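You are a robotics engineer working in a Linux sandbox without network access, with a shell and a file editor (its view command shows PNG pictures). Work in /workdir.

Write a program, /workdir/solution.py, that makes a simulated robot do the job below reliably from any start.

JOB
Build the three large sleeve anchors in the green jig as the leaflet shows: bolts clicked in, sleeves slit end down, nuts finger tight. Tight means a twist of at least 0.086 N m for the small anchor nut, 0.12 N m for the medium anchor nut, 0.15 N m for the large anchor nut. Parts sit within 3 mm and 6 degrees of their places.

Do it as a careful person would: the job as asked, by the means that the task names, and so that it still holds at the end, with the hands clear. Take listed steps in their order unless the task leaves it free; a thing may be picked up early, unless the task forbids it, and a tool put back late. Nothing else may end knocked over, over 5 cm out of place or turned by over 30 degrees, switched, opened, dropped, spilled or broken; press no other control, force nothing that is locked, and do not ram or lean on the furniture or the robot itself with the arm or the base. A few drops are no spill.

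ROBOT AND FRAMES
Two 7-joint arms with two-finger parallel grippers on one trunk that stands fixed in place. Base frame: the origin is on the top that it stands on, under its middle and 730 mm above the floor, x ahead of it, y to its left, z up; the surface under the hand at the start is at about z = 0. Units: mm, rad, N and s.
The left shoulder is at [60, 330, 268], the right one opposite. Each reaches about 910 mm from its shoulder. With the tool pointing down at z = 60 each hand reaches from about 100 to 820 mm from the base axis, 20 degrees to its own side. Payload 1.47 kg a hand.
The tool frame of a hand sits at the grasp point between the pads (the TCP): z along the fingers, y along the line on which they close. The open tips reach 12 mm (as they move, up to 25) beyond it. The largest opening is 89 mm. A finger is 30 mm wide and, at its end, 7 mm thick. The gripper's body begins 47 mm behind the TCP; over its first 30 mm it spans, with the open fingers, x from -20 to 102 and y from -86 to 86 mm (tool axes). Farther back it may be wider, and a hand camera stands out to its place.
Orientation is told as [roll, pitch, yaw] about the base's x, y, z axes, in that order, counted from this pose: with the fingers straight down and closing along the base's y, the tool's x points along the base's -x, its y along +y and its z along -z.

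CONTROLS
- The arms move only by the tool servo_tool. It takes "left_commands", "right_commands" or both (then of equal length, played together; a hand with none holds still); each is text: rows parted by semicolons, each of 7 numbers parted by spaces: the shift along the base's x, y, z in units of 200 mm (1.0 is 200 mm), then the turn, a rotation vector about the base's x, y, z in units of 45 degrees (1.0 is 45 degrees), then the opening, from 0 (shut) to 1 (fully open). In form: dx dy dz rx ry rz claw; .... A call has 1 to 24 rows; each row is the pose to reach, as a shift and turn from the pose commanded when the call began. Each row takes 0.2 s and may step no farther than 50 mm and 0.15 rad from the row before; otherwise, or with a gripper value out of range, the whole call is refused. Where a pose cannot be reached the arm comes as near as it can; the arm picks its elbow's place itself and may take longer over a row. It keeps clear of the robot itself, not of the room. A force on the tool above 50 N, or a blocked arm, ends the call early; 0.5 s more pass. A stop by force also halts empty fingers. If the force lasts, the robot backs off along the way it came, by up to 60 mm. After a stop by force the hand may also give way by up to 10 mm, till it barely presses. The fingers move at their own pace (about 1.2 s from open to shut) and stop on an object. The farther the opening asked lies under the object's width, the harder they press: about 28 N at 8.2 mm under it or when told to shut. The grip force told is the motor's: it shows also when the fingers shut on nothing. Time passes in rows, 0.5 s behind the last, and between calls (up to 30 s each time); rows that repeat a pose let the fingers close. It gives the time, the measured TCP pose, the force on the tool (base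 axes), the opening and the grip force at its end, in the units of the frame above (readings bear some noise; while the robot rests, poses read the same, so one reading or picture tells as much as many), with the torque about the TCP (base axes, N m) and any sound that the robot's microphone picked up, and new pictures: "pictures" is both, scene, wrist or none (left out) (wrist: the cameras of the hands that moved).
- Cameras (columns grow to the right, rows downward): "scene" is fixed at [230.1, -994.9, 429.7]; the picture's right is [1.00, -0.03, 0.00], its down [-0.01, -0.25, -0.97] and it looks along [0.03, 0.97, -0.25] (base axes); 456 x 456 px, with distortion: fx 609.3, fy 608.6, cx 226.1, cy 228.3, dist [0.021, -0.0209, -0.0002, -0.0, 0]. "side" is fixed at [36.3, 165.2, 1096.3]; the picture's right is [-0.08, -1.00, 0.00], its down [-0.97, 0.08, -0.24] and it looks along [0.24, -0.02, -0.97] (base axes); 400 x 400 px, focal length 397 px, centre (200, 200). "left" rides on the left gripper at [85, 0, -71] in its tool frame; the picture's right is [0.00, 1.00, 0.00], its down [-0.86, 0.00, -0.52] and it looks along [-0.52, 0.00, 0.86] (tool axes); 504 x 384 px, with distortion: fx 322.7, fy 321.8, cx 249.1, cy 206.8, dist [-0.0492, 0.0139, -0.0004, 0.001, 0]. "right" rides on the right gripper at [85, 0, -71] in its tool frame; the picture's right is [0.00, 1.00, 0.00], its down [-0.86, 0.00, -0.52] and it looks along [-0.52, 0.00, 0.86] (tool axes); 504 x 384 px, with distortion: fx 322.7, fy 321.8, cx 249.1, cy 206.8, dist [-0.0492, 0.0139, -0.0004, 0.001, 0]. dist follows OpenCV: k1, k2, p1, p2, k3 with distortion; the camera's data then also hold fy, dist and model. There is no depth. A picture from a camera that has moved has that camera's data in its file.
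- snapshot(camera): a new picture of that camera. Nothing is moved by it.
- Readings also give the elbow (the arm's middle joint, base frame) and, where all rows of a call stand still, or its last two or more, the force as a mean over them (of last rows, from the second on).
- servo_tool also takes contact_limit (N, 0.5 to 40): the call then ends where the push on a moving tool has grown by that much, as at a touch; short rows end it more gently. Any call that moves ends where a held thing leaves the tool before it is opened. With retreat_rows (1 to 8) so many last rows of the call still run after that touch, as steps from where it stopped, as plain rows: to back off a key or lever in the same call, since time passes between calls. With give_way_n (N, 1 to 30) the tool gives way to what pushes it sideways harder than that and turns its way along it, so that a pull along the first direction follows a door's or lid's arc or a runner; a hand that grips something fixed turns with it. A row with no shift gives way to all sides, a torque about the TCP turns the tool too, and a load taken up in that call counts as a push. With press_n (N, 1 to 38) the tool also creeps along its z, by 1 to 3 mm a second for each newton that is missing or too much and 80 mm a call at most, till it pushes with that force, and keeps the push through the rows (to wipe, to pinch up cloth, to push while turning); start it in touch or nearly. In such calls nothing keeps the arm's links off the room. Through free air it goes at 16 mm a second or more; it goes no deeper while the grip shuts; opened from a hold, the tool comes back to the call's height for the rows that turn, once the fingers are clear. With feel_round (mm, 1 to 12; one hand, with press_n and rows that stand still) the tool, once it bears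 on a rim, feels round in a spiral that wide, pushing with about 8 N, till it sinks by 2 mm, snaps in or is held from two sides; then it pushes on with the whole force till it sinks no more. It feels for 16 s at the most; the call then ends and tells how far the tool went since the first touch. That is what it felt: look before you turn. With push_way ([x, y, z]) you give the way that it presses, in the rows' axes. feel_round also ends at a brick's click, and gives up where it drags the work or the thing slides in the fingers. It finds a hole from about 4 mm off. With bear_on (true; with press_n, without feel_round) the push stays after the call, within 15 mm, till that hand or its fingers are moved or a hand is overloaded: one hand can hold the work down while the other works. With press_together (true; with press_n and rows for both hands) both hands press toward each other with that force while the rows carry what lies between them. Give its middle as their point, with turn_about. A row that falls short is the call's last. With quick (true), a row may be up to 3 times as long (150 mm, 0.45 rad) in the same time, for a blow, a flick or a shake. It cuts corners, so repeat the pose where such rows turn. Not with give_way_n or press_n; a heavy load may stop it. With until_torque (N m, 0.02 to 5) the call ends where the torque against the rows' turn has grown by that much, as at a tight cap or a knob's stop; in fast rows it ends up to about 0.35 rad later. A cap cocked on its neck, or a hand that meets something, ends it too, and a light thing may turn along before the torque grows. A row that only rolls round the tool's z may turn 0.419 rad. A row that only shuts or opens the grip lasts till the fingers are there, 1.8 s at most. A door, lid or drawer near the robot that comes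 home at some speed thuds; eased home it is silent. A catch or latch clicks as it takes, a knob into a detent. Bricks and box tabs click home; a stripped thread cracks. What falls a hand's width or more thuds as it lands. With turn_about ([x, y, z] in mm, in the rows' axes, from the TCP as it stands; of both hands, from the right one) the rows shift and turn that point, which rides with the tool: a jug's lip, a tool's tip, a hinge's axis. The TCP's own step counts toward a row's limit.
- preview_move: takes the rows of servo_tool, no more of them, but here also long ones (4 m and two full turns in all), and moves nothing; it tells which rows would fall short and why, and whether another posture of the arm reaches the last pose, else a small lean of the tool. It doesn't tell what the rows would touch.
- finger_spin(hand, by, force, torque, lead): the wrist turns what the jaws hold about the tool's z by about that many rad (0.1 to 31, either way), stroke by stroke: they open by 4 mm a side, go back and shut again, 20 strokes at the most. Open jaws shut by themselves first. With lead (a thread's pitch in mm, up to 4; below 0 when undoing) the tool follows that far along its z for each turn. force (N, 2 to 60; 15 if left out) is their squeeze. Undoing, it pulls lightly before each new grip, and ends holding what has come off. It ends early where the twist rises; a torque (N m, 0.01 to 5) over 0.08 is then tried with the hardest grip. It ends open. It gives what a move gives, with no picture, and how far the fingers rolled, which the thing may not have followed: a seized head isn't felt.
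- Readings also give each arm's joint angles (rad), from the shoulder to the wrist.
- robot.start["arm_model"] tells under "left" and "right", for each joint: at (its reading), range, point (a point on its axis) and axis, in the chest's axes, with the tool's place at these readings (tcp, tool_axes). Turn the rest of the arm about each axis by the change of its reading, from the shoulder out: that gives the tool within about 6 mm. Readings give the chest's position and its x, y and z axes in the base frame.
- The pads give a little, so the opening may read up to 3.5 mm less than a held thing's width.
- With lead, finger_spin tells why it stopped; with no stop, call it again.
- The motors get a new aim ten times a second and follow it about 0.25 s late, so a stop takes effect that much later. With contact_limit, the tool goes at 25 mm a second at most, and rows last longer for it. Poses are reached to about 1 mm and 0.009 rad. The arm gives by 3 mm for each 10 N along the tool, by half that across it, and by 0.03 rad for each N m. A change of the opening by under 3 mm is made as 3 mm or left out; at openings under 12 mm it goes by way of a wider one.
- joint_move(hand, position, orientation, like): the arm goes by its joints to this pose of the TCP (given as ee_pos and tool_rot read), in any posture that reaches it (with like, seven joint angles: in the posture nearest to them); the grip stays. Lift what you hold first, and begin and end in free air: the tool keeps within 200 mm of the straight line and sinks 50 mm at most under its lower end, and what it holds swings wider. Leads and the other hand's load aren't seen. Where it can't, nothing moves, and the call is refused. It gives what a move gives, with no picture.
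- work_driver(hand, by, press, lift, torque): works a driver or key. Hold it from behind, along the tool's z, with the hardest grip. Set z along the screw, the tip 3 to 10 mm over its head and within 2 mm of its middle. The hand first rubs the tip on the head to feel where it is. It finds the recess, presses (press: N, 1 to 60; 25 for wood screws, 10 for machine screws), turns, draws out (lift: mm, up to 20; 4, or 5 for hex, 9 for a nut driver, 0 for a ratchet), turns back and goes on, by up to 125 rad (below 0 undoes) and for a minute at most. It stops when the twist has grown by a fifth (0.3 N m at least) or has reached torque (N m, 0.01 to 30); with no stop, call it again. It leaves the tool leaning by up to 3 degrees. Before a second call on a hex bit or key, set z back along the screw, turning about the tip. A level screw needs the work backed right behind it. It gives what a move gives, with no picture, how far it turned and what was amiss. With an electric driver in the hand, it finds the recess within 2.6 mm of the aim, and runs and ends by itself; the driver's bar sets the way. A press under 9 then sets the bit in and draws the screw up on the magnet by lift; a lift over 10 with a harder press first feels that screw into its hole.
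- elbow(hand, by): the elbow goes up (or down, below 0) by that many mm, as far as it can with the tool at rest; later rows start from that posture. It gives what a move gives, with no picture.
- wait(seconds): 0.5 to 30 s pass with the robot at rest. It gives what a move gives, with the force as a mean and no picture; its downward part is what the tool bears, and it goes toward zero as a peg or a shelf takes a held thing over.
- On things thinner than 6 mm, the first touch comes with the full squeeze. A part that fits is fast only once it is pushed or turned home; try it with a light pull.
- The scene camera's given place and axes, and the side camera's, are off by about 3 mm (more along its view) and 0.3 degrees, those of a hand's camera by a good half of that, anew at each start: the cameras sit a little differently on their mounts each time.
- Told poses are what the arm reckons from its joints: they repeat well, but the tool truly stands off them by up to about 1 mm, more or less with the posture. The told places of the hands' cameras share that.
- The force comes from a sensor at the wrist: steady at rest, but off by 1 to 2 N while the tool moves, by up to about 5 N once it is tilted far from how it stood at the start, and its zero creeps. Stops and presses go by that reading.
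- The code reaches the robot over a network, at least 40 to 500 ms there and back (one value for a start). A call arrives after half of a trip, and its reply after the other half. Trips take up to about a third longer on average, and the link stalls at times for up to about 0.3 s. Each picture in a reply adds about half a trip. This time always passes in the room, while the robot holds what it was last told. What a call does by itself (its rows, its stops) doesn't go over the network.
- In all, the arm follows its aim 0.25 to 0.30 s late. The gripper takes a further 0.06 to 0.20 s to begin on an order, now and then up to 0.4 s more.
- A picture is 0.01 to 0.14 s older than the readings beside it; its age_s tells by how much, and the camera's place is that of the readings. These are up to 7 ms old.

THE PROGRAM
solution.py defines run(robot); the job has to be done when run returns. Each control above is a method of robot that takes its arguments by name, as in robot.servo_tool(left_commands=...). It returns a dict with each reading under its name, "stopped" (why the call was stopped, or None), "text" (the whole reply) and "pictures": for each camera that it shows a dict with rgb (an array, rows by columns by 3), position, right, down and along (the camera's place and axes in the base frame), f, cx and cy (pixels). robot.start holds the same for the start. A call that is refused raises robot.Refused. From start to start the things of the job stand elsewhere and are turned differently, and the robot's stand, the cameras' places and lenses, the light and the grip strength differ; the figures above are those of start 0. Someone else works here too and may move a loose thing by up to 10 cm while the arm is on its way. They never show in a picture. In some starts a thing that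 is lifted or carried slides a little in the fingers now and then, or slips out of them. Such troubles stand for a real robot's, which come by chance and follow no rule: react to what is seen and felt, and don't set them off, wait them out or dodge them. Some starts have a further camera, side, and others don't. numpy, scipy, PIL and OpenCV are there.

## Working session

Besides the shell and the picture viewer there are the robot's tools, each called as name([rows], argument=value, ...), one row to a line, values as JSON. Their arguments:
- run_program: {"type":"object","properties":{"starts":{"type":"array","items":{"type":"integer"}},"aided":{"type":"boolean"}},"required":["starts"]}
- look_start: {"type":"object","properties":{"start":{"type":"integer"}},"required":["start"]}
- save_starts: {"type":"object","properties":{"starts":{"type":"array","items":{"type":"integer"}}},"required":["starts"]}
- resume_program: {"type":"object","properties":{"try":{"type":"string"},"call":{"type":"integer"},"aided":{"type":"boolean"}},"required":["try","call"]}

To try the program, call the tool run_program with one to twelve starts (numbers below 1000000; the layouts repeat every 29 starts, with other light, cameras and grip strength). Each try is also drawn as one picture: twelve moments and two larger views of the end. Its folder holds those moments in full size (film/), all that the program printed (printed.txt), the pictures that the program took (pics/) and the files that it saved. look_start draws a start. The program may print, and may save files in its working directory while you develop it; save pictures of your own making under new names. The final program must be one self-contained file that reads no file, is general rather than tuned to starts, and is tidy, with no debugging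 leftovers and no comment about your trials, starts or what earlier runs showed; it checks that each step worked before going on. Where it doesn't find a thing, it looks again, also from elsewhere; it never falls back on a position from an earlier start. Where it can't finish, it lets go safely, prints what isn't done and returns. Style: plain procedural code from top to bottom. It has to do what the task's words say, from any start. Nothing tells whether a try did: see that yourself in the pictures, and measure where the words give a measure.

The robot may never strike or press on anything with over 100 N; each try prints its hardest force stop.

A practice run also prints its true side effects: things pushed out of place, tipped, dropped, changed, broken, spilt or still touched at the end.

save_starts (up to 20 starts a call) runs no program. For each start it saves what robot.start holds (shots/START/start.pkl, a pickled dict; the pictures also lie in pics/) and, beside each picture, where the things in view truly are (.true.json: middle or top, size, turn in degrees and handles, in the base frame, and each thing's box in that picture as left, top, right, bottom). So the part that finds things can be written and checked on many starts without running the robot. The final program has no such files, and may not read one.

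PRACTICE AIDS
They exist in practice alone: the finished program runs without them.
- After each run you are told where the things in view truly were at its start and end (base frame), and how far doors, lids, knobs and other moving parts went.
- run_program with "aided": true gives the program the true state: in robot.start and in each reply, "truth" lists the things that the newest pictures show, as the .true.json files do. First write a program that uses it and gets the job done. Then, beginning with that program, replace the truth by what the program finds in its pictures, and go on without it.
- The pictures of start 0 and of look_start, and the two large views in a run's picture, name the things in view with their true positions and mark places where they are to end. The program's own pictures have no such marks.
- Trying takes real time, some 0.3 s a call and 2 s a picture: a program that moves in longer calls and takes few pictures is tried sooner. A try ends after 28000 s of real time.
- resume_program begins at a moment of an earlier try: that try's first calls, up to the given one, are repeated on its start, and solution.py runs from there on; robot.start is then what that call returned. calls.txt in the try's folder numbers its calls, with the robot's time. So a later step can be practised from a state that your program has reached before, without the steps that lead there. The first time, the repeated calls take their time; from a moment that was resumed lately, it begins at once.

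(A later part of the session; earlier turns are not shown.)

```bash
cd /workdir && cat p/07*.py
```

```text
# ---------------------------------------------------------------- choosing poses

def hindrance(hand, p, R, points, rise, near=()):
    """A cost for how close the tool comes to things as it is lowered onto this pose; infinite if it cannot be."""
    body = p + points @ R.T
    if body[:, 2].min() < 0.7 or any(usable_posture(hand, p + z * UP, R) is None for z in (0, rise)):
        return np.inf
    sweep = np.vstack([body[body[:, 2] < 160] + z * UP for z in np.linspace(0, rise, 4)] + [body[::3], body[::3] + rise * UP])
    cost = 0.0
    for thing in surroundings(hand):
        least, ample = (0.7, 0) if thing["name"] in near else (8, 35) if thing["name"] in FIXTURES else (3, 14)
        gap = distance_to(thing, sweep).min()
        if gap < least:
            return np.inf
        cost += 0.3 * max(ample - gap, 0)
    return cost


def best_pose(choices, points, rise, near=()):
    """Of choices (cost, hand, place, axes), the one that is cheapest with its hindrance; None if none will do."""
    best, least = None, np.inf
    for cost, hand, p, R in sorted(choices, key=lambda choice: choice[0]):
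        if cost >= least:
            break
        cost += hindrance(hand, p, R, points, rise, near)
        if cost < least:
            best, least = (hand, p, R), cost
    return best


def strain(hand, p, R):
    """A cost for stretching or cramping an arm, and for rolling its wrist towards the end of its range."""
    wrist = (p - 247 * R[:, 2] - SHOULDER[hand])[:2]
    roll = wrap(yaw_and_lean(R)[0] - heading(wrist) - np.pi)
    reach = np.linalg.norm(wrist)
    return 0.3 * abs(roll) + max(reach - 500, 0) / 60 + max(200 - reach, 0) / 40


def is_flat(part):
    return part["kind"] in ("washer", "nut")


def top_of(part):
    rise = abs(part["R"][2, 2])
    return middle(part)[2] + rise * part["height"] / 2 + np.sqrt(max(1 - rise ** 2, 0)) * part["width"] / 2


def pitch_of(held):
    """The angle between the fingers and the axis of a part that they hold."""
    return angle_between(held["R"][:, 2], -UP)


def final_place(kind, size, hand):
    """A part as it is to sit in the jig, as this arm reckons it."""
    foot = PLATE_TOP + sum([CONE_HEIGHT, HEIGHT["sleeve"][size], HEIGHT["washer"][size]][:KINDS.index(kind)])
    return make_part(kind, size, seat_place(state["jig"][hand], size) + foot * UP)


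def entry_of(goal):
    """How far above its place a part first meets the seat or the bolt."""
    return (SEAT_TOP if goal["kind"] == "bolt" else PLATE_TOP + HEIGHT["bolt"][goal["size"]]) - goal["p"][2]


def neighbours(size):
    """The names of the things that the fingers must come close to at one seat."""
    return ["jig"] + [f"{size} {kind}" for kind in KINDS if f"{size} {kind}" in state["built"]]


def placings(hand, held, goal):
    """The poses of the tool that bring a held part to its goal, turned any way round the upright."""
    choices = []
    for yaw in np.radians(range(0, 360, 15)):
        R = turn(yaw * UP) @ goal["R"] @ held["R"].T
        p = middle(goal) - R @ middle(held)
        choices.append((strain(hand, p, R), hand, p, R))
    return choices


def fitting_pose(hand, held):
    """The pose of the tool that builds in a part held in this way; None if it has to be taken anew first."""
    if pitch_of(held) > 0.55 or held["kind"] == "nut" and (pitch_of(held) > 0.06 or abs(middle(held)[0]) > 1.2):
        return None
    goal = final_place(held["kind"], held["size"], hand)
    return best_pose(placings(hand, held, goal), hand_points(held["width"] + SPARE), entry_of(goal) + 30, neighbours(held["size"]))


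def grips(part, hand):
    """The ways in which a hand might take a part, as choices for best_pose."""
    axis, height = part["R"][:, 2], part["height"]
    bites = {"washer": (7, 4, 0.7), "nut": (height / 2 - 2, 0.7, -0.7)}.get(part["kind"], (16, 10, 7, 4, 1.5))
    if is_flat(part):
        places = [0]
    else:
        places = [np.sign(axis[2]) * (height / 2 - 16)] if abs(axis[2]) > 0.7 else [0, -18, 18]
    stretch = np.linalg.norm((seat_place(state["things"]["jig"], part["size"]) - SHOULDER[hand])[:2])
    choices, fits = [], {}
    for spin, pitch in product(range(0, 360, 15), PITCHES):
        closing = part["R"] @ level(np.radians(spin))
        askew = abs((spin + 30) % 60 - 30) if part["kind"] == "nut" else 0
        along = turn(closing * pitch) @ -axis
        lean = angle_between(along, -UP)
        if lean > 0.9 or askew > 20:
            continue
        R = np.column_stack([np.cross(closing, along), closing, along])
        poses = [(1.5 * rank + abs(offset) / 3 + abs(place - places[0]) / 2,
                  middle(part) + place * axis - R @ (offset, 0, tip_reach(part["width"]) - bite))
                 for (rank, bite), offset, place in product(enumerate(bites), (0, -6, 6, -10, 10), places)]
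        if pitch not in fits:
            fits[pitch] = stretch < MOST_STRETCH and fitting_pose(hand, in_frame(part, poses[0][1], R)) is not None
        set_downs = 4 if abs(pitch) > 0.8 else int(not fits[pitch])
        cost = 8 * set_downs + 5 * min(abs(pitch), 1) + 3 * lean + askew / 3 + max(stretch - 450, 0) / 60
        cost += strain(hand, middle(part), R) + 0.7 * (hand != state["active"])
        cost += 6 ** sum(other == hand and np.linalg.norm(turn_vector(R @ axes.T)) < 0.6 for other, axes in state["failed"])
        cost += 2 * sum(other == hand and abs(angle - abs(pitch)) < 0.1 for other, angle in state["tried"][1:])
        choices += [(cost + extra, hand, p, R) for extra, p in poses]
    return choices


def choose_grip(part, hands):
    points = np.vstack([hand_points(part["width"] + SPARE), hand_points(part["width"] + 4)[:150]])
    choices = [choice for hand in hands for choice in grips(part, hand)]
    return best_pose(choices, points, 70, (part["name"], "bolt board", "washer board", *neighbours(part["size"])))


def is_handy(part):
    """Is there a grip that gets this part on towards its place?"""
    grip = choose_grip(part, HANDS)
    if grip is None:
        return False
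    held = in_frame(part, *grip[1:])
    return fitting_pose(grip[0], held) is not None if part["R"][2, 2] > 0.9 else pitch_of(held) < 0.8


def free_spots(size):
    """Places on the bare bench that the hands reach well, the nearest to a seat first."""
    seat = seat_place(state["things"]["jig"], size) * (1, 1, 0)
    spots = np.array([[x, seat[1] + y, 5.0] for x in range(150, 460, 20) for y in range(-400, 401, 20)])
    room = np.min([distance_to(thing, spots) for thing in surroundings("left")], axis=0)
    cramp = np.min([np.linalg.norm((spots - SHOULDER[hand])[:, :2], axis=1) for hand in HANDS], axis=0)
    costs = np.linalg.norm(spots - seat, axis=1) + 8 * np.maximum(75 - room, 0) + 5 * np.maximum(240 - cramp, 0)
    return [spots[i] * (1, 1, 0) for i in np.argsort(costs) if room[i] > 45][:120:3]


# ---------------------------------------------------------------- looking closely

def side_look(hand, centre, top, other_side):
    """A close view of a point from another side than this heading, in a list; none if there is no room."""
    choices = []
    for angle in other_side + np.radians(range(45, 316, 30)):
        for back in (0, 50, 100):
            p = centre * (1, 1, 0) + back * level(angle) + (top + 60 + back / 2) * UP
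            choices.append((back / 25 + 2 * np.cos(angle - other_side), hand, p, attitude(angle - np.pi)))
    pose = best_pose(choices, hand_points(opening_of(hand), state["held"]), 0)
    return [look(hand)] if pose and travel(*pose) else []


def slit_lead(sleeve, views):
    """Above 0 if dark lines run along the foot of a sleeve, below 0 if along its top."""
    leads = []
    for view in views:
        facing = heading((view["eye"] - sleeve["p"]) @ sleeve["R"])
        ring = np.array([level(facing + angle) for angle in np.linspace(-1.2, 1.2, 49)]) * sleeve["width"] / 2
        grey = np.log(view["rgb"].mean(2, dtype=np.float32) + 20)
        ends = []
        for heights in (np.linspace(0.05, 0.35, 15), np.linspace(0.65, 0.95, 15)):
            points = sleeve["p"] + (ring + heights[:, None, None] * sleeve["height"] * UP) @ sleeve["R"].T
            strip = pick(grey, project(view, points))
            ends.append(np.median(np.minimum(strip[:, :-8], strip[:, 8:]) - strip[:, 4:-4], axis=0).max())
        leads.append(ends[0] - ends[1])
    return np.mean(leads)


def turned_over(part):
    return moved_by(part, np.append(np.zeros(3), part["R"][:, 0] * np.pi))


def right_way_up(part, views):
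    """A washer or nut has no wrong way up; a sleeve's foot is its slit end."""
    wrong = slit_lead(part, views) < 0 if part["kind"] == "sleeve" else is_flat(part) and part["R"][2, 2] < 0
    note(*(("slit", part["name"], part["R"][2, 2], slit_lead(part, views)) if part["kind"] == "sleeve" else ("",)))
    return turned_over(part) if wrong else part


def refit(part, views):
    """The part as close views show it, or None if it is not there."""
    if abs(part["R"][2, 2]) > 0.998:
        part = dict(part, R=turn(swing_between(part["R"][:, 2], np.sign(part["R"][2, 2]) * UP)) @ part["R"])
        spins = np.radians([0, 20, 40] if part["kind"] == "nut" else [0])
        guesses = [best_shift(dict(part, R=turn(spin * UP) @ part["R"]), views, 6) for spin in spins]
        part = max((fit_upright(guess, views, 1.0) for guess in guesses), key=lambda guess: guess["score"])
    else:
        part = fit_thoroughly(part, views)
    if min(part["score"], match(part, views[-1:], np.zeros((1, 6)))[0] + 0.1) < CLOSE[part["kind"]]:
        return None
    sunk = max(top_of(part) - 2 * middle(part)[2], 0)
    return right_way_up(dict(part, p=part["p"] + sunk * UP), views)


def holds(hand):
    return opening_of(hand) > 0.6 * state["held"]["width"]


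def is_width_of(part, opening):
    corners = 1.155 if part["kind"] == "nut" else 1.0
    return part["width"] - 3 < opening < corners * part["width"] + 1.2


def check_hold(hand):
    """Tell whether the part is still between the fingers, and note how it lies there if it has slid."""
    held, (p, R) = state["held"], tool_pose(hand)
    if not holds(hand):
        return False
    views, part = [look(hand)], out_of_frame(held, p, R)
    span = max(held["width"], held["height"])
    lever = middle(part) - (p + R[:, 2] * min(middle(held)[2], 15))
    ways = np.array([[0, 0, -1, 0, 0, 0], np.append(np.cross(R[:, 1], lever), R[:, 1]) / span, [*R[:, 1], 0, 0, 0]])
    steps = np.mgrid[-2:20:0.5, -0.4 * span:0.4 * span:0.5, 0:1].reshape(3, -1).T
    scores = match(part, views, steps @ ways, masked=False)
    unmoved = scores[abs(steps).max(1) < 1.1].max()
    note("hold", held["name"], steps[scores.argmax()][:2], unmoved, scores.max())
    if scores.max() > unmoved + 0.12:
        state["held"] = in_frame(moved_by(part, steps[scores.argmax()] @ ways), p, R)
    return True


# ---------------------------------------------------------------- taking and putting down

def lower(hand, z, limit, step=2.0):
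    """Lower the tool to this height, or till it touches with this force; tell whether it got there."""
    return go_straight(hand, tool_pose(hand)[0] * (1, 1, 0) + z * UP, step=step, contact_limit=limit)


def lift(hand, by):
    return go_straight(hand, tool_pose(hand)[0] + by * UP, step=12.0)


def sink(hand, p, R, heights, limit=4.0):
    """Lower the tool to each of these heights over a pose, trimming its aim each time; tell whether nothing was touched."""
    return all(go_straight(hand, p + z * UP, R, step=np.clip((tool_pose(hand)[0][2] - p[2] - z) / 5, 1, 4), contact_limit=limit)
               for z in heights)


def let_go(hand, rise):
    """Open the fingers and take the hand up; tell where the part is left."""
    part = out_of_frame(state["held"], *tool_pose(hand))
    set_opening(hand, part["width"] + SPARE)
    state["held"] = None
    lift(hand, rise)
    return part


def hover_over(part, p, R):
    """Where the tool waits, clear of a part, before it goes down to this pose."""
    lowest = (p + hand_points(part["width"] + SPARE) @ R.T)[:, 2].min()
    return p + (top_of(part) + 25 - lowest) * UP


def look_closely(hand, name, p, R):
    """Look at a part from the side and from above a grip. Tell whether it is there; if not, it counts as lost."""
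    part = state["things"][name]
    set_opening(hand, part["width"] + SPARE)
    views = side_look(hand, middle(part), top_of(part), heading(R[:, 0]))
    if not travel(hand, hover_over(part, p, R), R):
        state["failed"].append((hand, R))
        return False
    state["close views"] = views = views + [look(hand)]
    seen = refit(state["things"].pop(name), views)
    note("refit", name, part["p"], *((seen["p"], seen["R"][2, 2], seen["score"]) if seen else ["LOST"]))
    if seen:
        state["things"][name] = seen
    return seen is not None


def draw_off(hand):
    """Lift the held part; one that is on its bolt is undone and drawn over the end. Tell whether it came free."""
    held = out_of_frame(state["held"], *tool_pose(hand))
    rise = PLATE_TOP + HEIGHT["bolt"][held["size"]] + 25 - held["p"][2]
    if np.linalg.norm((held["p"] - seat_place(state["jig"][hand], held["size"]))[:2]) > 4 or held["R"][2, 2] < 0.98:
        lift(hand, 60)
        return True
    goal = tool_pose(hand)[0] + rise * UP
    for _ in range(6 * (held["kind"] == "nut")):
        reply = act("finger_spin", hand=hand, by=-12.0, lead=-PITCH[held["size"]], force=40.0)
        note("undone", reply["stopped"])
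        if "come off" in (reply["stopped"] or ""):
            break
    return go_straight(hand, goal, step=4.0, contact_limit=15.0) or not holds(hand)


def pick_up(name):
    """Take a loose part and lift it. Tell the hand that took it, or None."""
    things = state["things"]
    grip = choose_grip(things[name], HANDS)
    if grip is None:
        note("NO GRIP", things[name]["p"], things[name]["R"][:, 2])
        state["failed"] = []
        del things[name]
        return None
    hand = grip[0]
    take_turn(hand)
    grip = look_closely(hand, name, *grip[1:]) and choose_grip(things[name], [hand])
    if not grip:
        return None
    (_, p, R), part = grip, things[name]
    note("grip", hand, p, *yaw_and_lean(R))
    above = hover_over(part, p, R)
    if np.linalg.norm(turn_vector(R @ tool_pose(hand)[1].T)) < 0.3 or travel(hand, above, R):
        go_straight(hand, above - 10 * UP, R, step=10.0)
        sink(hand, p, R, (15, 7, 0))
        if tool_pose(hand)[0][2] < p[2] + 2.5 and is_width_of(part, set_opening(hand, 0)):
            state["held"] = squared_up(in_frame(things.pop(name), *tool_pose(hand)), opening_of(hand))
            if draw_off(hand):
                return hand
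            things[name], state["held"] = part, None
        note("MISSED", tool_pose(hand)[0] - p, opening_of(hand))
        set_opening(hand, part["width"] + SPARE)
        go_straight(hand, above, R)
    state["failed"].append((hand, R))
    if len(state["failed"]) % 3 == 0:
        del things[name]
    return None


def squared_up(held, opening):
    """How a part lies in the tool's frame once the fingers have centred it; a nut may stay caught by two corners."""
    axis = held["R"][:, 2] * (1, 0, 1)
    axis /= np.linalg.norm(axis)
    R = np.column_stack([(0, 1, 0), np.cross(axis, (0, 1, 0)), axis])
    if opening > held["width"] + 1:
        R = turn(swing_between(held["R"][:, 2], axis)) @ held["R"]
    return dict(held, R=R, p=middle(held) * (1, 0, 1) - axis * held["height"] / 2, hidden_below=-1.0)


def at_rest(part, standing):
    """The part as it stands or lies on the bare bench."""
    axis, centre = part["R"][:, 2], middle(part)
    rest, half = (np.sign(axis[2]) * UP, part["height"] / 2) if standing else (level(heading(axis)), part["width"] / 2)
    return moved_by(part, np.append((half - centre[2]) * UP, swing_between(axis, rest)))


def parking_poses(hand):
    """Poses of the tool that put the held part on the bare bench: upright if the grip allows it, else lying."""
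    held = state["held"]
    points = hand_points(held["width"] + SPARE)
    hanging = out_of_frame(held, -FINGERS_DOWN @ middle(held), FINGERS_DOWN)
    resting = at_rest(hanging, angle_between(hanging["R"][:, 2], UP) < 0.95)
    second_best = []
    for spot in free_spots(held["size"]):
        for _, _, p, R in sorted(placings(hand, held, dict(resting, p=resting["p"] + spot))[::2], key=lambda choice: choice[0]):
            raised = p + max(1 - (p + points @ R.T)[:, 2].min(), 0) * UP
            if hindrance(hand, raised, R, points, 60) < 1:
                if is_handy(out_of_frame(held, p, R)):
                    yield raised, R
                second_best.append((raised, R))
    yield from second_best


def set_down(hand):
    """Put the held part down where it can be taken again with a better grip."""
    name = state["held"]["name"]
    state["failed"] = []
    for p, R in parking_poses(hand):
        if travel(hand, p + 30 * UP, R) or not holds(hand):
            note("set down", p, *yaw_and_lean(R))
            if check_hold(hand):
                lower(hand, p[2] + 6, 3.0, 4.0) and lower(hand, p[2] - 8, 2.5, 0.7)
                part = let_go(hand, 70)
                state["things"][name] = at_rest(part, abs(part["R"][2, 2]) > 0.7)
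            return
    raise RuntimeError(f"there is no place to put the {name} down")
```

```bash
cd /workdir && cat p/08*.py; cat ev.py lg.sh cl.sh ed.py
```

```text
# ---------------------------------------------------------------- building

def push_to_click(hand, p, R, most):
    """Push down over this pose in small steps till something clicks, gives way, or the push has grown to this force."""
    rest, start = reading(hand, "contact_force")[2], tool_pose(hand)[0][2]
    for _ in range(14):
        missing, z = most - (reading(hand, "contact_force")[2] - rest), tool_pose(hand)[0][2]
        if state["clicked"] or missing < 2 or z < start - 5:
            break
        go_straight(hand, p * (1, 1, 0) + (z - min(0.25 * missing, 2.0)) * UP, R, step=0.7, contact_limit=30.0)
    note("push", state["clicked"], most - missing, z - start)


def press_bolt(hand, size):
    """Press on a bolt that stands in its seat with the shut fingertips. Tell whether it clicked in."""
    bolt = final_place("bolt", size, hand)
    p = bolt["p"] + (bolt["height"] + tip_reach(0)) * UP
    set_opening(hand, 0)
    choices = [(strain(hand, p, attitude(yaw)), hand, p + 15 * UP, attitude(yaw)) for yaw in np.arange(12) * np.pi / 6]
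    pose = best_pose(choices, hand_points(0), 20)
    if not (pose and travel(*pose)):
        return False
    sink(hand, p, pose[2], (8, -3), 3.0)
    note("top", tool_pose(hand)[0] - p)
    push_to_click(hand, p, pose[2], 42.0)
    lift(hand, 30)
    return state["clicked"]


def ease(hand):
    """Yield to what pushes the tool sideways, and take some of the weight off."""
    go_straight(hand, tool_pose(hand)[0] + 0.15 * reading(hand, "contact_force") * (1, 1, 2))


def feel_in(hand):
    """Feel round on a rim or on the bolt's end till the held part finds its way."""
    act("servo_tool", **rows_for(hand, [tool_pose(hand)] * 2), press_n=7.0, feel_round=4.0, push_way=[0, 0, -1])
    ease(hand)


def enter(hand, p, R, entry):
    """Bring the held part past the rim or end that lies this high above its place, feeling for the way if it catches."""
    for _ in range(2):
        if lower(hand, p[2] + entry - 8, 3.0, 1.0) or not holds(hand):
            return True
        note("caught", tool_pose(hand)[0] - p - entry * UP)
        feel_in(hand)
        note("felt", tool_pose(hand)[0] - p - entry * UP)
        if tool_pose(hand)[0][2] < p[2] + entry - 7 or not holds(hand):
            return True
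        go_straight(hand, p + (entry + 6) * UP, R, step=5.0)
    return False


def slide_home(hand, z):
    """Lower the held part till it rests at about this height of the tool, yielding sideways where it binds."""
    for _ in range(4):
        if not holds(hand) or tool_pose(hand)[0][2] < z + 5 or lower(hand, z + 4, 6.0, 3.0):
            break
        note("binds", tool_pose(hand)[0][2] - z, reading(hand, "contact_force"))
        ease(hand)
    if holds(hand):
        lower(hand, z - 3, 3.0, 1.0)
    note("home", tool_pose(hand)[0][2] - z)


def screw_on(hand, p, entry):
    """Centre the held nut on its bolt and spin it down. Tell whether it came tight."""
    size = state["held"]["size"]
    lower(hand, p[2] + entry - 9, 3.0, 0.7)
    note("nut on", tool_pose(hand)[0] - p - entry * UP)
    if not holds(hand):
        return False
    feel_in(hand)
    note("felt", tool_pose(hand)[0] - p - entry * UP, reading(hand, "contact_force"))
    centre = tool_pose(hand)[0] * (1, 1, 0)
    for _ in range(7):
        before = tool_pose(hand)[0][2]
        reply = act("finger_spin", hand=hand, by=12.0, lead=PITCH[size], torque=TWIST[size])
        at, axes = tool_pose(hand)
        note("spun", at - p, reply["stopped"])
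        if "twist" in (reply["stopped"] or ""):
            return True
        if at[2] > max(before - 1, p[2] + entry - 2):
            break
        go_straight(hand, centre + max(at[2], p[2] + 1) * UP, attitude(yaw_and_lean(axes)[0]), step=3.0)
    return False


def hanging_on(goal, entry, views):
    """A washer or nut as the views show it, if it hangs aslant on the bolt's end; else None."""
    fits = []
    for angle, spin in product(np.arange(8) * np.pi / 4, (0, 0.5)):
        axis = turn(0.6 * np.cross(UP, level(angle))) @ UP
        centre = goal["p"] + entry * UP + 0.15 * goal["width"] * level(angle) + 0.2 * goal["height"] * axis
        fits.append(fit_freely(with_axis(goal, axis, centre, spin), views, 3.0))
    return max((part for part in fits if part["score"] > 0.72 and part["R"][2, 2] < 0.98), key=lambda part: part["score"], default=None)


def sits(hand, goal, entry):
    """Look from two sides whether a part is in its place. One that is stuck higher up is noted, to be taken off again."""
    things, name, is_nut = state["things"], goal["name"], goal["kind"] == "nut"
    things[name] = goal
    top = PLATE_TOP + HEIGHT["bolt"][goal["size"]]
    views = [look(hand)] + side_look(hand, goal["p"], top, heading(tool_pose(hand)[1][:, 0]))
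    rises = np.outer(np.arange(0, entry + 2, 0.5), (0, 0, 1, 0, 0, 0))
    guesses = [dict(goal, R=turn(spin * UP)) for spin in np.radians([0, 20, 40] if is_nut else [0])]
    guesses += [moved_by(guess, rises[match(guess, views, rises).argmax()]) for guess in guesses]
    seen = max((fit(guess, views, np.diag([1, 1, 1, 0, 0, 0.2 * is_nut])) for guess in guesses), key=lambda part: part["score"])
    note("sits", name, seen["p"] - goal["p"], seen["score"])
    if seen["score"] > SEATED:
        things[name] = right_way_up(seen, views)
        return np.linalg.norm(things[name]["p"] - goal["p"]) < 3
    things[name] = is_flat(goal) and hanging_on(goal, entry, views)
    if not things[name]:
        del things[name]
    return False


def carry_to_seat(hand, entry):
    """Bring the held part beside its place and check the hold. Tell the tool's final pose, or None if the hold won't do."""
    for _ in range(3):
        held = state["held"]
        pose = holds(hand) and fitting_pose(hand, held)
        if not pose:
            return None
        _, p, R = pose
        above = p + (entry + 30) * UP
        if not ((travel(hand, above - 35 * level(heading(R[:, 0])), R) or travel(hand, above, R)) and check_hold(hand)):
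            return None
        if state["held"] is held:
            return p, R
    return None


def build_in(hand):
    """Carry the held part to its place and fit it. Tell whether it sits there."""
    kind, size = state["held"]["kind"], state["held"]["size"]
    goal = final_place(kind, size, hand)
    entry = entry_of(goal)
    pose = carry_to_seat(hand, entry)
    if pose is None:
        return False
    p, R = pose
    note("aim", p, *yaw_and_lean(R))
    state["clicked"], tight = False, True
    go_straight(hand, p + (entry + 18) * UP, R, step=12.0) and sink(hand, p, R, entry + np.array([12, 7, 3]))
    if kind == "nut":
        tight = screw_on(hand, p, entry)
    elif holds(hand):
        if not enter(hand, p, R, entry):
            lift(hand, 25)
            return False
        slide_home(hand, p[2])
        if kind == "bolt" and holds(hand):
            push_to_click(hand, p, R, 30.0)
    let_go(hand, max(p[2] + 60 - tool_pose(hand)[0][2], 30))
    if not (sits(hand, goal, entry) and tight):
        return False
    if kind == "bolt" and not state["clicked"]:
        if not (press_bolt(hand, size) or press_bolt(hand, size)):
            raise RuntimeError(f"the {size} bolt does not click in")
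        return sits(hand, goal, entry)
    return True


def survey(round_number):
    """Look over the whole bench, each time from somewhat other places, and find what lies there."""
    jig, views = state["things"]["jig"], []
    x, z, shift, slant = SWEEPS[round_number % len(SWEEPS)]
    for hand in sorted(HANDS, key=lambda hand: hand != state["active"]):
        own = [] if hand in state["jig"] else learn_camera(hand, jig)
        own += sweep_bench(hand, jig, x, z, shift, slant)
        if hand not in state["jig"] and not calibrate(hand, own, jig):
            raise RuntimeError(f"the {hand} camera does not show the jig's seats")
        views += own
    state["things"]["jig"] = state["jig"]["left"]
    leaflet = find_leaflet(views, jig)
    if leaflet and leaflet["score"] > 0.6:
        state["things"]["leaflet"] = leaflet
    take_stock(views + state.pop("close views", []))
    note("stock", *[f"{name}:{thing.get('score', 0):.2f}" for name, thing in state["things"].items()])
    state["surveys"] = round_number + 1


def build(name):
    """Get one part into its place, trying again after a miss, a slip or a drop."""
    state["failed"], state["tried"] = [], []
    for _ in range(ATTEMPTS):
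        note("==", name)
        if name not in state["things"]:
            survey(state["surveys"])
            continue
        hand = pick_up(name)
        if hand and build_in(hand):
            state["built"].add(name)
            return
        if state["held"] and holds(hand):
            state["tried"].append((hand, pitch_of(state["held"])))
            set_down(hand)
        if state["held"]:
            note("SLIPPED")
            let_go(hand, 0)
    raise RuntimeError(f"the {name} could not be put in its place")


def awkwardness(name):
    """Parts that stand upright go first; that makes room round the others."""
    return round(1 - abs(state["things"][name]["R"][2, 2]), 1) if name in state["things"] else 2


def withdraw():
    """Put down whatever is still held, and take the working hand away."""
    hand = state["active"]
    if state["held"]:
        lower(hand, 20.0, 3.0, 4.0)
        let_go(hand, 70)
    if hand:
        park(hand)


def run(robot):
    begin(robot)
    try:
        jig = locate_jig()
        state["things"]["jig"], state["room"] = jig, room_round(jig["p"][1])
        survey(0)
        for kind in KINDS:
            for name in sorted((f"{size} {kind}" for size in SIZES), key=awkwardness):
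                build(name)
    except (RuntimeError, robot.Refused) as trouble:
        names = [f"{size} {kind}" for kind in KINDS for size in SIZES]
        print(f"Stopped: {trouble}. Not done:", ", ".join(name for name in names if name not in state["built"]))
    withdraw()


# condensed view of runs' logs
import sys,re,glob
for d in sorted(sum((glob.glob(f'/workdir/runs/{a}*') for a in sys.argv[1:]),[]),key=lambda d:(d.split('_')[0],int(d.split('start')[1]))):
    out=[]; last=None
    for l in open(d+'/log.txt'):
        w=l.split()
        if not w: continue
        if w[0]=='==':
            n=w[1][0]+w[2][0]; out.append(' |'+n if n!=last else '+'); last=n
        elif w[0]=='stock':
            n=len(re.findall(r'(bolt|sleeve|washer|nut):',l)); out.append(f'S{n}')
        elif 'LOST' in l: out.append(' LOST')
        elif w[0] in('NO','MISSED','caught','binds','Traceback','SLIPPED','undone','DROP'): out.append(' '+w[0])
        elif l.startswith('set down'): out.append(' down')
        elif w[0]=='hold':
            m=re.search(r'\[(.*?), (.*?)\] (\S+) (\S+)',l)
            if float(m[4])>float(m[3])+0.12: out.append(f' slid({m[1]},{m[2]})')
        elif w[0]=='push':
            out.append(f" p{float(w[2]):.0f}{'*' if w[1]=='True' else ''}")
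        elif w[0]=='sits':
            if float(w[-1])<0.55: out.append(' sits'+w[-1])
        elif w[0]=='TRAVEL': out.append(' TF')
        elif w[0]=='REFUSED': out.append(' REF')
        elif w[0]=='END': out.append(' END%d'%l.count("',"))
        if 'left the tool' in l: out.append(' SLIP')
        m=re.search(r'limit at (\d+)',l)
        if m: out.append(f' !{m[1]}N')
    print(d.split('/')[-1],''.join(out))
# summary of a run's log
grep -E "^(hold|SLIP|undone|slit|refit|sits|==|nut|spun|caught|felt|binds|push|top|NO|MISS|set down|END|Trace|  TRAVEL|  REFUSED|stock)|limit at|left the tool|heard" $1/log.txt | sed -E 's/np.float64|array//g; s/^stock.*/stock/; s/  +/ /g; s/ \(the readings are from after the stop\)//; s/stopped in row [0-9]+ \((left|right) hand\)//' | cut -c1-${2:-170}
sed -E "s/servo_ (.) \{'contact_limit': ([0-9.]+)\}/s\1 \2/; s/ \(the readings are from after the stop\)//; s/stopped in row [0-9]+ \((left|right) hand\)//; s/ t [0-9.]+ / /; s/ T \[[^]]*\]//; s/np.float..|array//g; s/, /,/g; s/  +/ /g"
def sub(f,a,b):
    f='/workdir/p/'+f if not f.endswith('hooks.py') else '/workdir/'+f
    import glob; f=glob.glob(f+'*')[0]
    s=open(f).read(); assert s.count(a)==1,(f,s.count(a),a); open(f,'w').write(s.replace(a,b))
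def func(f,name,new):
    import glob,re; f=glob.glob('/workdir/p/'+f+'*')[0]; s=open(f).read()
    m=re.search(r'^def '+name+r'\(.*?\n\n\n',s,re.S|re.M); assert m,name
    open(f,'w').write(s[:m.start()]+(new.strip('\n')+'\n\n\n' if new.strip() else '')+s[m.end():])
```

```bash
cd /workdir && grep -n "limit at" runs/023_start57/log.txt | sh cl.sh | cut -c1-400; awk '/== large washer/{f=1} f' runs/023_start57/log.txt | grep -vE "^  pic|joint_|^stock" | sh cl.sh | cut -c1-190 | grep -nE "==|refit|grip|MISSED|DROP|limit at|left the|NO|hold" 
```

```text
957: #801 servo_ r [194.3,-136.8,27.2] [0.002,0.007,2.873] F [0.1,-0.8,3.5] w 0.0 21.4 : the force on the tool passed its limit at 66 N
1:== large washer
3:refit large washer [289.39,-338.39,17.0] [289.45,-338.69,16.89] 1.0 1.09
4:grip right [289.45,-338.69,35.87] 3.14 [0.0,-0.0,0.0]
11:DROP large washer [265.1,-139.1,183.1]
18:== large washer
19:== large washer
21:refit large washer [289.46,-338.62,16.82] LOST
22:== large washer
23:== large washer
25:refit large washer [176.46,-151.65,-0.28] [176.45,-151.86,0.05] 1.0 1.23
26:grip right [179.45,-146.67,25.32] -2.09 [0.0,-0.0,0.0]
32:MISSED [0.35,0.37,1.78] 0.0
35:== large washer
37:refit large washer [176.45,-151.86,0.05] [168.6,-145.06,0.0] 1.0 1.21
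38:grip right [167.05,-139.26,25.28] -1.31 [0.0,-0.0,0.0]
43: #750 servo_ r [167.5,-139.2,27.3] [0.003,-0.005,-1.305] F [-0.4,-1.3,2.7] w 0.0 22.6 : the held thing left the tool
44:MISSED [0.45,0.06,2.02] 0.0
47:== large washer
49:refit large washer [168.6,-145.06,0.0] LOST
50:== large washer
51:== large washer
53:refit large washer [193.71,-136.93,-0.2] [193.5,-136.94,0.0] 1.0 1.22
54:grip right [193.5,-136.94,25.28] 2.88 [0.0,-0.0,0.0]
59: #801 servo_ r [194.3,-136.8,27.2] [0.002,0.007,2.873] F [0.1,-0.8,3.5] w 0.0 21.4 : the force on the tool passed its limit at 66 N
60:MISSED [0.8,0.14,1.92] 0.0
63:== large washer
64:== large washer
65:== large washer
67:refit large washer [199.62,-113.96,-0.23] [199.59,-114.17,0.0] 1.0 1.22
68:grip right [199.59,-114.17,25.28] -0.52 [0.0,-0.0,0.0]
74:MISSED [0.01,1.27,1.82] 0.0
77:== large washer
79:refit large washer [199.59,-114.17,0.0] [198.9,-114.11,0.0] 1.0 1.21
80:grip right [198.9,-114.11,25.28] 2.09 [0.0,-0.0,0.0]
86:MISSED [-0.1,0.91,1.72] 0.0
89:== large washer
91:refit large washer [198.9,-114.11,0.0] [195.25,-115.42,0.0] 1.0 1.2
92:grip right [195.25,-115.42,25.28] 0.26 [0.0,-0.0,0.0]
98:MISSED [0.85,0.12,1.92] 0.0
101:== large washer
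102:== large washer
103:NO GRIP [197.83,-122.62,-0.74] [0.02,0.02,1.0]
```

```bash
cd /workdir && awk '/== large washer/{f=1} f' runs/023_start56/log.txt | grep -vE "^  pic|joint_|^stock" | sh cl.sh | cut -c1-190 | grep -nE "==|refit|grip|MISSED|DROP|limit at|left the|NO|hold"; ls runs/023_start56 runs/023_start56/film; cat tools.py | head -60; cat dev.py
```

```text
1:== large washer
3:refit large washer [226.83,53.07,16.93] [226.95,52.91,17.07] 1.0 1.07
4:grip left [226.95,52.91,36.05] 2.09 [0.0,-0.0,0.0]
11:DROP large washer [270.4,179.1,157.0]
18:== large washer
19:== large washer
21:refit large washer [226.94,53.0,16.99] [228.2,53.54,16.86] 1.0 0.46
22:grip left [228.2,53.54,35.83] 2.09 [0.0,-0.0,0.0]
28:MISSED [-0.3,-0.14,0.37] 26.1
31:== large washer
33:refit large washer [228.2,53.54,16.86] LOST
34:== large washer
35:== large washer
37:refit large washer [272.98,116.86,-0.1] [272.83,116.83,0.18] 1.0 1.19
38:grip left [272.83,116.83,25.46] -2.88 [0.0,-0.0,0.0]
44:MISSED [0.47,-0.13,1.74] 0.0
47:== large washer
49:refit large washer [272.83,116.83,0.18] [272.54,121.86,0.11] 1.0 1.22
50:grip left [272.54,121.86,25.39] 0.26 [0.0,-0.0,0.0]
56:MISSED [0.96,-0.66,1.81] 0.0
59:== large washer
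60:== large washer
62:refit large washer [275.17,114.29,0.34] [275.65,114.07,0.07] 1.0 1.21
63:grip right [275.71,114.01,25.35] -2.87 [0.0,0.0,-0.0]
69:MISSED [0.49,-0.11,2.05] 0.0
72:== large washer
74:refit large washer [275.65,114.07,0.07] LOST
75:== large washer
76:== large washer
78:refit large washer [272.7,124.71,0.06] [273.28,124.34,0.0] 1.0 1.22
79:grip right [273.28,124.34,25.28] -0.0 [0.0,-0.0,0.0]
85:MISSED [0.72,0.86,2.02] 0.0
88:== large washer
90:refit large washer [273.28,124.34,0.0] LOST
91:== large washer
92:== large washer
94:refit large washer [273.42,140.19,-0.13] [274.04,140.05,0.0] 1.0 1.23
95:grip right [278.28,144.3,25.28] 0.79 [0.0,-0.0,0.0]
101:MISSED [0.42,0.6,2.32] 0.0
104:== large washer
runs/023_start56:
calls.txt
film
film.png
log.txt
pics
pics.pkl
printed.txt
solution.py

runs/023_start56/film:
00_0s.png
01_39s.png
02_63s.png
03_133s.png
04_213s.png
05_298s.png
06_372s.png
07_543s.png
08_764s.png
09_1010s.png
10_1140s.png
11_1320s.png
import json,glob,pickle,numpy as np,cv2
def truth(s):
    T={}
    for f in glob.glob(f'/workdir/shots/{s}/pics/*.true.json'):
        for t in json.load(open(f))['things']:
            T[t['name']]=t
    return T
def start(s):
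    return pickle.load(open(f'/workdir/shots/{s}/start.pkl','rb'))
def proj(c,P):
    P=np.asarray(P,float)-c['position']
    x=P@c['right'];y=P@c['down'];z=P@c['along']
    x=x/z;y=y/z
    if 'dist' in c:
        k1,k2,p1,p2,k3=c['dist']; r2=x*x+y*y; k=1+r2*(k1+r2*(k2+r2*k3))
        x,y=x*k+2*p1*x*y+p2*(r2+2*x*x),y*k+p1*(r2+2*y*y)+2*p2*x*y
    return np.stack([c['cx']+c['f']*x,c['cy']+c.get('fy',c['f'])*y],-1)
def ray(c,uv):
    uv=np.asarray(uv,float)
    K=np.array([[c['f'],0,c['cx']],[0,c.get('fy',c['f']),c['cy']],[0,0,1]])
    n=cv2.undistortPoints(uv.reshape(-1,1,2),K,np.array(c.get('dist',np.zeros(5)),float)).reshape(uv.shape)
    return n[...,:1]*c['right']+n[...,1:]*c['down']+c['along']
def onz(c,uv,z):
    d=ray(c,uv); return c['position']+d*((z-c['position'][2])/d[...,2:])
def ortho(c,x0,x1,y0,y1,z,res):
    X,Y=np.meshgrid(np.arange(x1,x0,-res),np.arange(y1,y0,-res),indexing='ij')
    uv=proj(c,np.stack([X,Y,np.full_like(X,z,dtype=float)],-1)).astype(np.float32)
    return cv2.remap(c['rgb'],uv[...,0],uv[...,1],cv2.INTER_CUBIC)
def ld(f): return pickle.load(open(f,'rb'))
def pics(d):
    out=[]
    with open(d+'/pics.pkl','rb') as f:
        while True:
            try: c=pickle.load(f)
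            except EOFError: break
            c['rgb']=cv2.imdecode(c['rgb'],1); out.append(c)
    return out
def sheet(ims,cols,out='a',sc=1):
    ims=[cv2.resize(i,None,fx=sc,fy=sc,interpolation=cv2.INTER_CUBIC if sc>1 else cv2.INTER_AREA) if sc!=1 else i for i in ims]
    H=max(i.shape[0] for i in ims);W=max(i.shape[1] for i in ims)
    ims=[cv2.copyMakeBorder(i,0,H-i.shape[0],0,W-i.shape[1],0) for i in ims]
    while len(ims)%cols: ims.append(np.zeros_like(ims[0]))
    cv2.imwrite('/workdir/v/'+out+'.png',np.vstack([np.hstack(ims[i:i+cols]) for i in range(0,len(ims),cols)])[...,::-1])
import glob,sys,os,pickle,time
from tools import *
for f in sorted(glob.glob('/workdir/p/0*.py')): exec(compile(open(f).read(),f,'exec'))
state['mount']={h:np.zeros(6) for h in HANDS}
def views_of(run,tag=None):
    out=[]
    for c in pics(run):
        if c['hand'] in HANDS and (tag is None or c['tag']==tag):
            v=make_view(c,c['hand'],c['pose'],c['width']); v['tag']=c['tag']; v['truth']=c.get('truth'); out.append(v)
    return out
NAMES={'bolt':'cone bolt','sleeve':'slit sleeve','washer':'anchor washer','nut':'anchor nut'}
def true_part(T,kind,size):
    t=T[f'{size} {NAMES[kind]}']; p=make_part(kind,size,[*t['centre'][:2],t['foot_top_z'][0]],np.radians(t['yaw'])); p['tilt']=t['tilt']; p['c']=np.array(t['centre']); return p
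def draw(v,things,at=None,half=40,sc=5,col=(0,255,255)):
    im=v['rgb']; o=np.zeros(2)
    if at is not None:
        o=np.round(project(v,np.array(at,float)))-half
        im=cv2.warpAffine(im,np.array([[1,0,-o[0]],[0,1,-o[1]]]),(2*half,2*half))
    im=cv2.resize(im,None,fx=sc,fy=sc,interpolation=cv2.INTER_CUBIC)
    for t in things:
        for q in (project(v,outline(t,v['eye'])[0])-o+0.5)*sc-0.5:
            if abs(q).max()<1e4: cv2.circle(im,(int(round(q[0])),int(round(q[1]))),1,col,-1)
    return im[::-1,::-1].copy()
```

```bash
cd /workdir && awk '/== large washer/{f=1} f' runs/023_start57/log.txt | grep -vE "^  pic|joint_|^stock" | sh cl.sh | cut -c1-190 | sed -n '25,34p;37,46p;53,62p'; awk '/== large washer/{f=1} f' runs/023_start56/log.txt | grep -vE "^  pic|joint_|^stock" | sh cl.sh | cut -c1-190 | sed -n '21,30p;37,46p'
```

```text
refit large washer [176.46,-151.65,-0.28] [176.45,-151.86,0.05] 1.0 1.23
grip right [179.45,-146.67,25.32] -2.09 [0.0,-0.0,0.0]
 #731 servo_ r [179.8,-146.5,40.6] [-0.009,-0.002,-2.089] F [0.2,-0.3,-0.3] w 51.2 0.0
 #732 sr 4.0 [178.6,-147.0,40.4] [0.005,0.0,-2.098] F [0.2,-0.2,-0.6] w 51.2 0.1
 #733 sr 4.0 [180.1,-146.2,31.9] [-0.002,0.003,-2.089] F [0.1,-0.3,-0.3] w 51.2 0.0
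 #734 sr 4.0 [179.3,-146.9,25.4] [-0.002,0.002,-2.097] F [0.1,-0.4,-0.4] w 51.2 0.1
 #735 servo_ r [179.8,-146.3,27.1] [0.0,0.004,-2.097] F [1.5,-0.8,4.8] w 0.0 22.2
MISSED [0.35,0.37,1.78] 0.0
 #736 servo_ r [179.6,-146.4,26.9] [-0.002,0.0,-2.097] F [0.2,-0.3,-0.6] w 50.4 0.1
 #737 servo_ r [179.0,-147.2,49.9] [0.004,0.004,-2.098] F [0.1,0.0,0.1] w 50.9 0.1
refit large washer [176.45,-151.86,0.05] [168.6,-145.06,0.0] 1.0 1.21
grip right [167.05,-139.26,25.28] -1.31 [0.0,-0.0,0.0]
 #746 servo_ r [166.3,-139.2,41.1] [0.002,-0.002,-1.311] F [0.2,-0.4,-0.6] w 50.4 0.0
 #747 sr 4.0 [167.4,-139.2,40.4] [-0.004,0.003,-1.307] F [0.1,-0.4,-0.5] w 50.4 0.1
 #748 sr 4.0 [166.8,-139.2,32.2] [-0.004,0.003,-1.307] F [0.2,-0.4,-0.6] w 50.4 0.1
 #749 sr 4.0 [167.1,-139.9,24.7] [0.003,0.002,-1.307] F [0.1,-0.3,-0.6] w 50.4 0.1
 #750 servo_ r [167.5,-139.2,27.3] [0.003,-0.005,-1.305] F [-0.4,-1.3,2.7] w 0.0 22.6 : the held thing left the tool
MISSED [0.45,0.06,2.02] 0.0
 #751 servo_ r [167.9,-138.8,27.0] [0.007,-0.005,-1.306] F [0.1,-0.3,-0.5] w 51.2 0.2
 #752 servo_ r [167.1,-139.0,50.5] [-0.002,0.005,-1.305] F [0.3,-0.2,-0.8] w 51.2 0.0
refit large washer [193.71,-136.93,-0.2] [193.5,-136.94,0.0] 1.0 1.22
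grip right [193.5,-136.94,25.28] 2.88 [0.0,-0.0,0.0]
 #797 servo_ r [193.3,-136.6,41.0] [-0.005,0.005,2.874] F [0.2,-0.3,-0.4] w 51.2 0.0
 #798 sr 4.0 [193.0,-136.9,39.9] [0.0,-0.003,2.883] F [0.2,-0.3,-0.5] w 51.2 0.0
 #799 sr 4.0 [193.6,-136.9,32.9] [0.001,-0.003,2.883] F [0.3,-0.4,-0.4] w 51.2 0.1
 #800 sr 4.0 [194.1,-136.4,25.1] [0.007,0.002,2.875] F [0.2,-0.4,-0.4] w 51.2 0.0
 #801 servo_ r [194.3,-136.8,27.2] [0.002,0.007,2.873] F [0.1,-0.8,3.5] w 0.0 21.4 : the force on the tool passed its limit at 66 N
MISSED [0.8,0.14,1.92] 0.0
 #802 servo_ r [194.0,-137.3,27.2] [0.003,0.005,2.873] F [0.1,-0.3,-0.6] w 50.9 0.0
 #803 servo_ r [193.5,-136.3,50.1] [-0.006,0.002,2.881] F [0.2,0.1,-0.6] w 50.9 0.0
refit large washer [226.94,53.0,16.99] [228.2,53.54,16.86] 1.0 0.46
grip left [228.2,53.54,35.83] 2.09 [0.0,-0.0,0.0]
 #470 servo_ l [228.5,53.1,57.9] [0.005,0.002,2.092] F [0.1,-0.1,-0.8] w 50.5 0.0
 #471 sl 4.0 [228.0,52.5,50.6] [-0.004,-0.002,2.093] F [-0.2,-0.2,-0.7] w 50.5 0.0
 #472 sl 4.0 [228.2,54.0,42.4] [0.005,0.002,2.101] F [0.2,0.1,-0.6] w 50.5 0.1
 #473 sl 4.0 [228.2,53.3,36.3] [-0.003,-0.002,2.093] F [0.3,0.3,-1.0] w 50.5 0.0
 #474 servo_ l [227.9,53.4,36.2] [-0.002,-0.002,2.091] F [-0.5,0.3,-0.2] w 26.1 27.7
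MISSED [-0.3,-0.14,0.37] 26.1
 #475 servo_ l [227.9,53.5,36.2] [-0.002,-0.002,2.091] F [0.2,0.3,-0.8] w 50.8 0.1
 #476 servo_ l [227.5,54.2,67.3] [-0.002,-0.002,2.093] F [0.0,-0.1,-0.7] w 50.8 0.2
refit large washer [272.98,116.86,-0.1] [272.83,116.83,0.18] 1.0 1.19
grip left [272.83,116.83,25.46] -2.88 [0.0,-0.0,0.0]
 #518 servo_ l [272.7,116.7,41.5] [0.0,0.002,-2.878] F [0.7,0.1,-0.9] w 50.8 0.1
 #519 sl 4.0 [272.5,117.0,40.3] [0.0,0.002,-2.878] F [0.4,0.5,-1.0] w 50.8 0.2
 #520 sl 4.0 [272.8,116.8,32.6] [0.0,-0.003,-2.883] F [0.4,0.2,-0.6] w 50.8 0.0
 #521 sl 4.0 [273.1,116.6,25.6] [0.0,-0.003,-2.883] F [0.3,0.3,-0.3] w 50.8 0.0
 #522 servo_ l [273.3,116.7,27.2] [0.0,-0.001,-2.883] F [-0.8,1.6,4.7] w 0.0 22.2
MISSED [0.47,-0.13,1.74] 0.0
 #523 servo_ l [272.8,116.8,27.1] [0.002,-0.001,-2.883] F [0.2,0.0,-0.8] w 50.8 0.0
 #524 servo_ l [273.2,116.4,49.8] [0.004,0.0,-2.883] F [0.4,-0.1,-0.9] w 50.8 0.0
```

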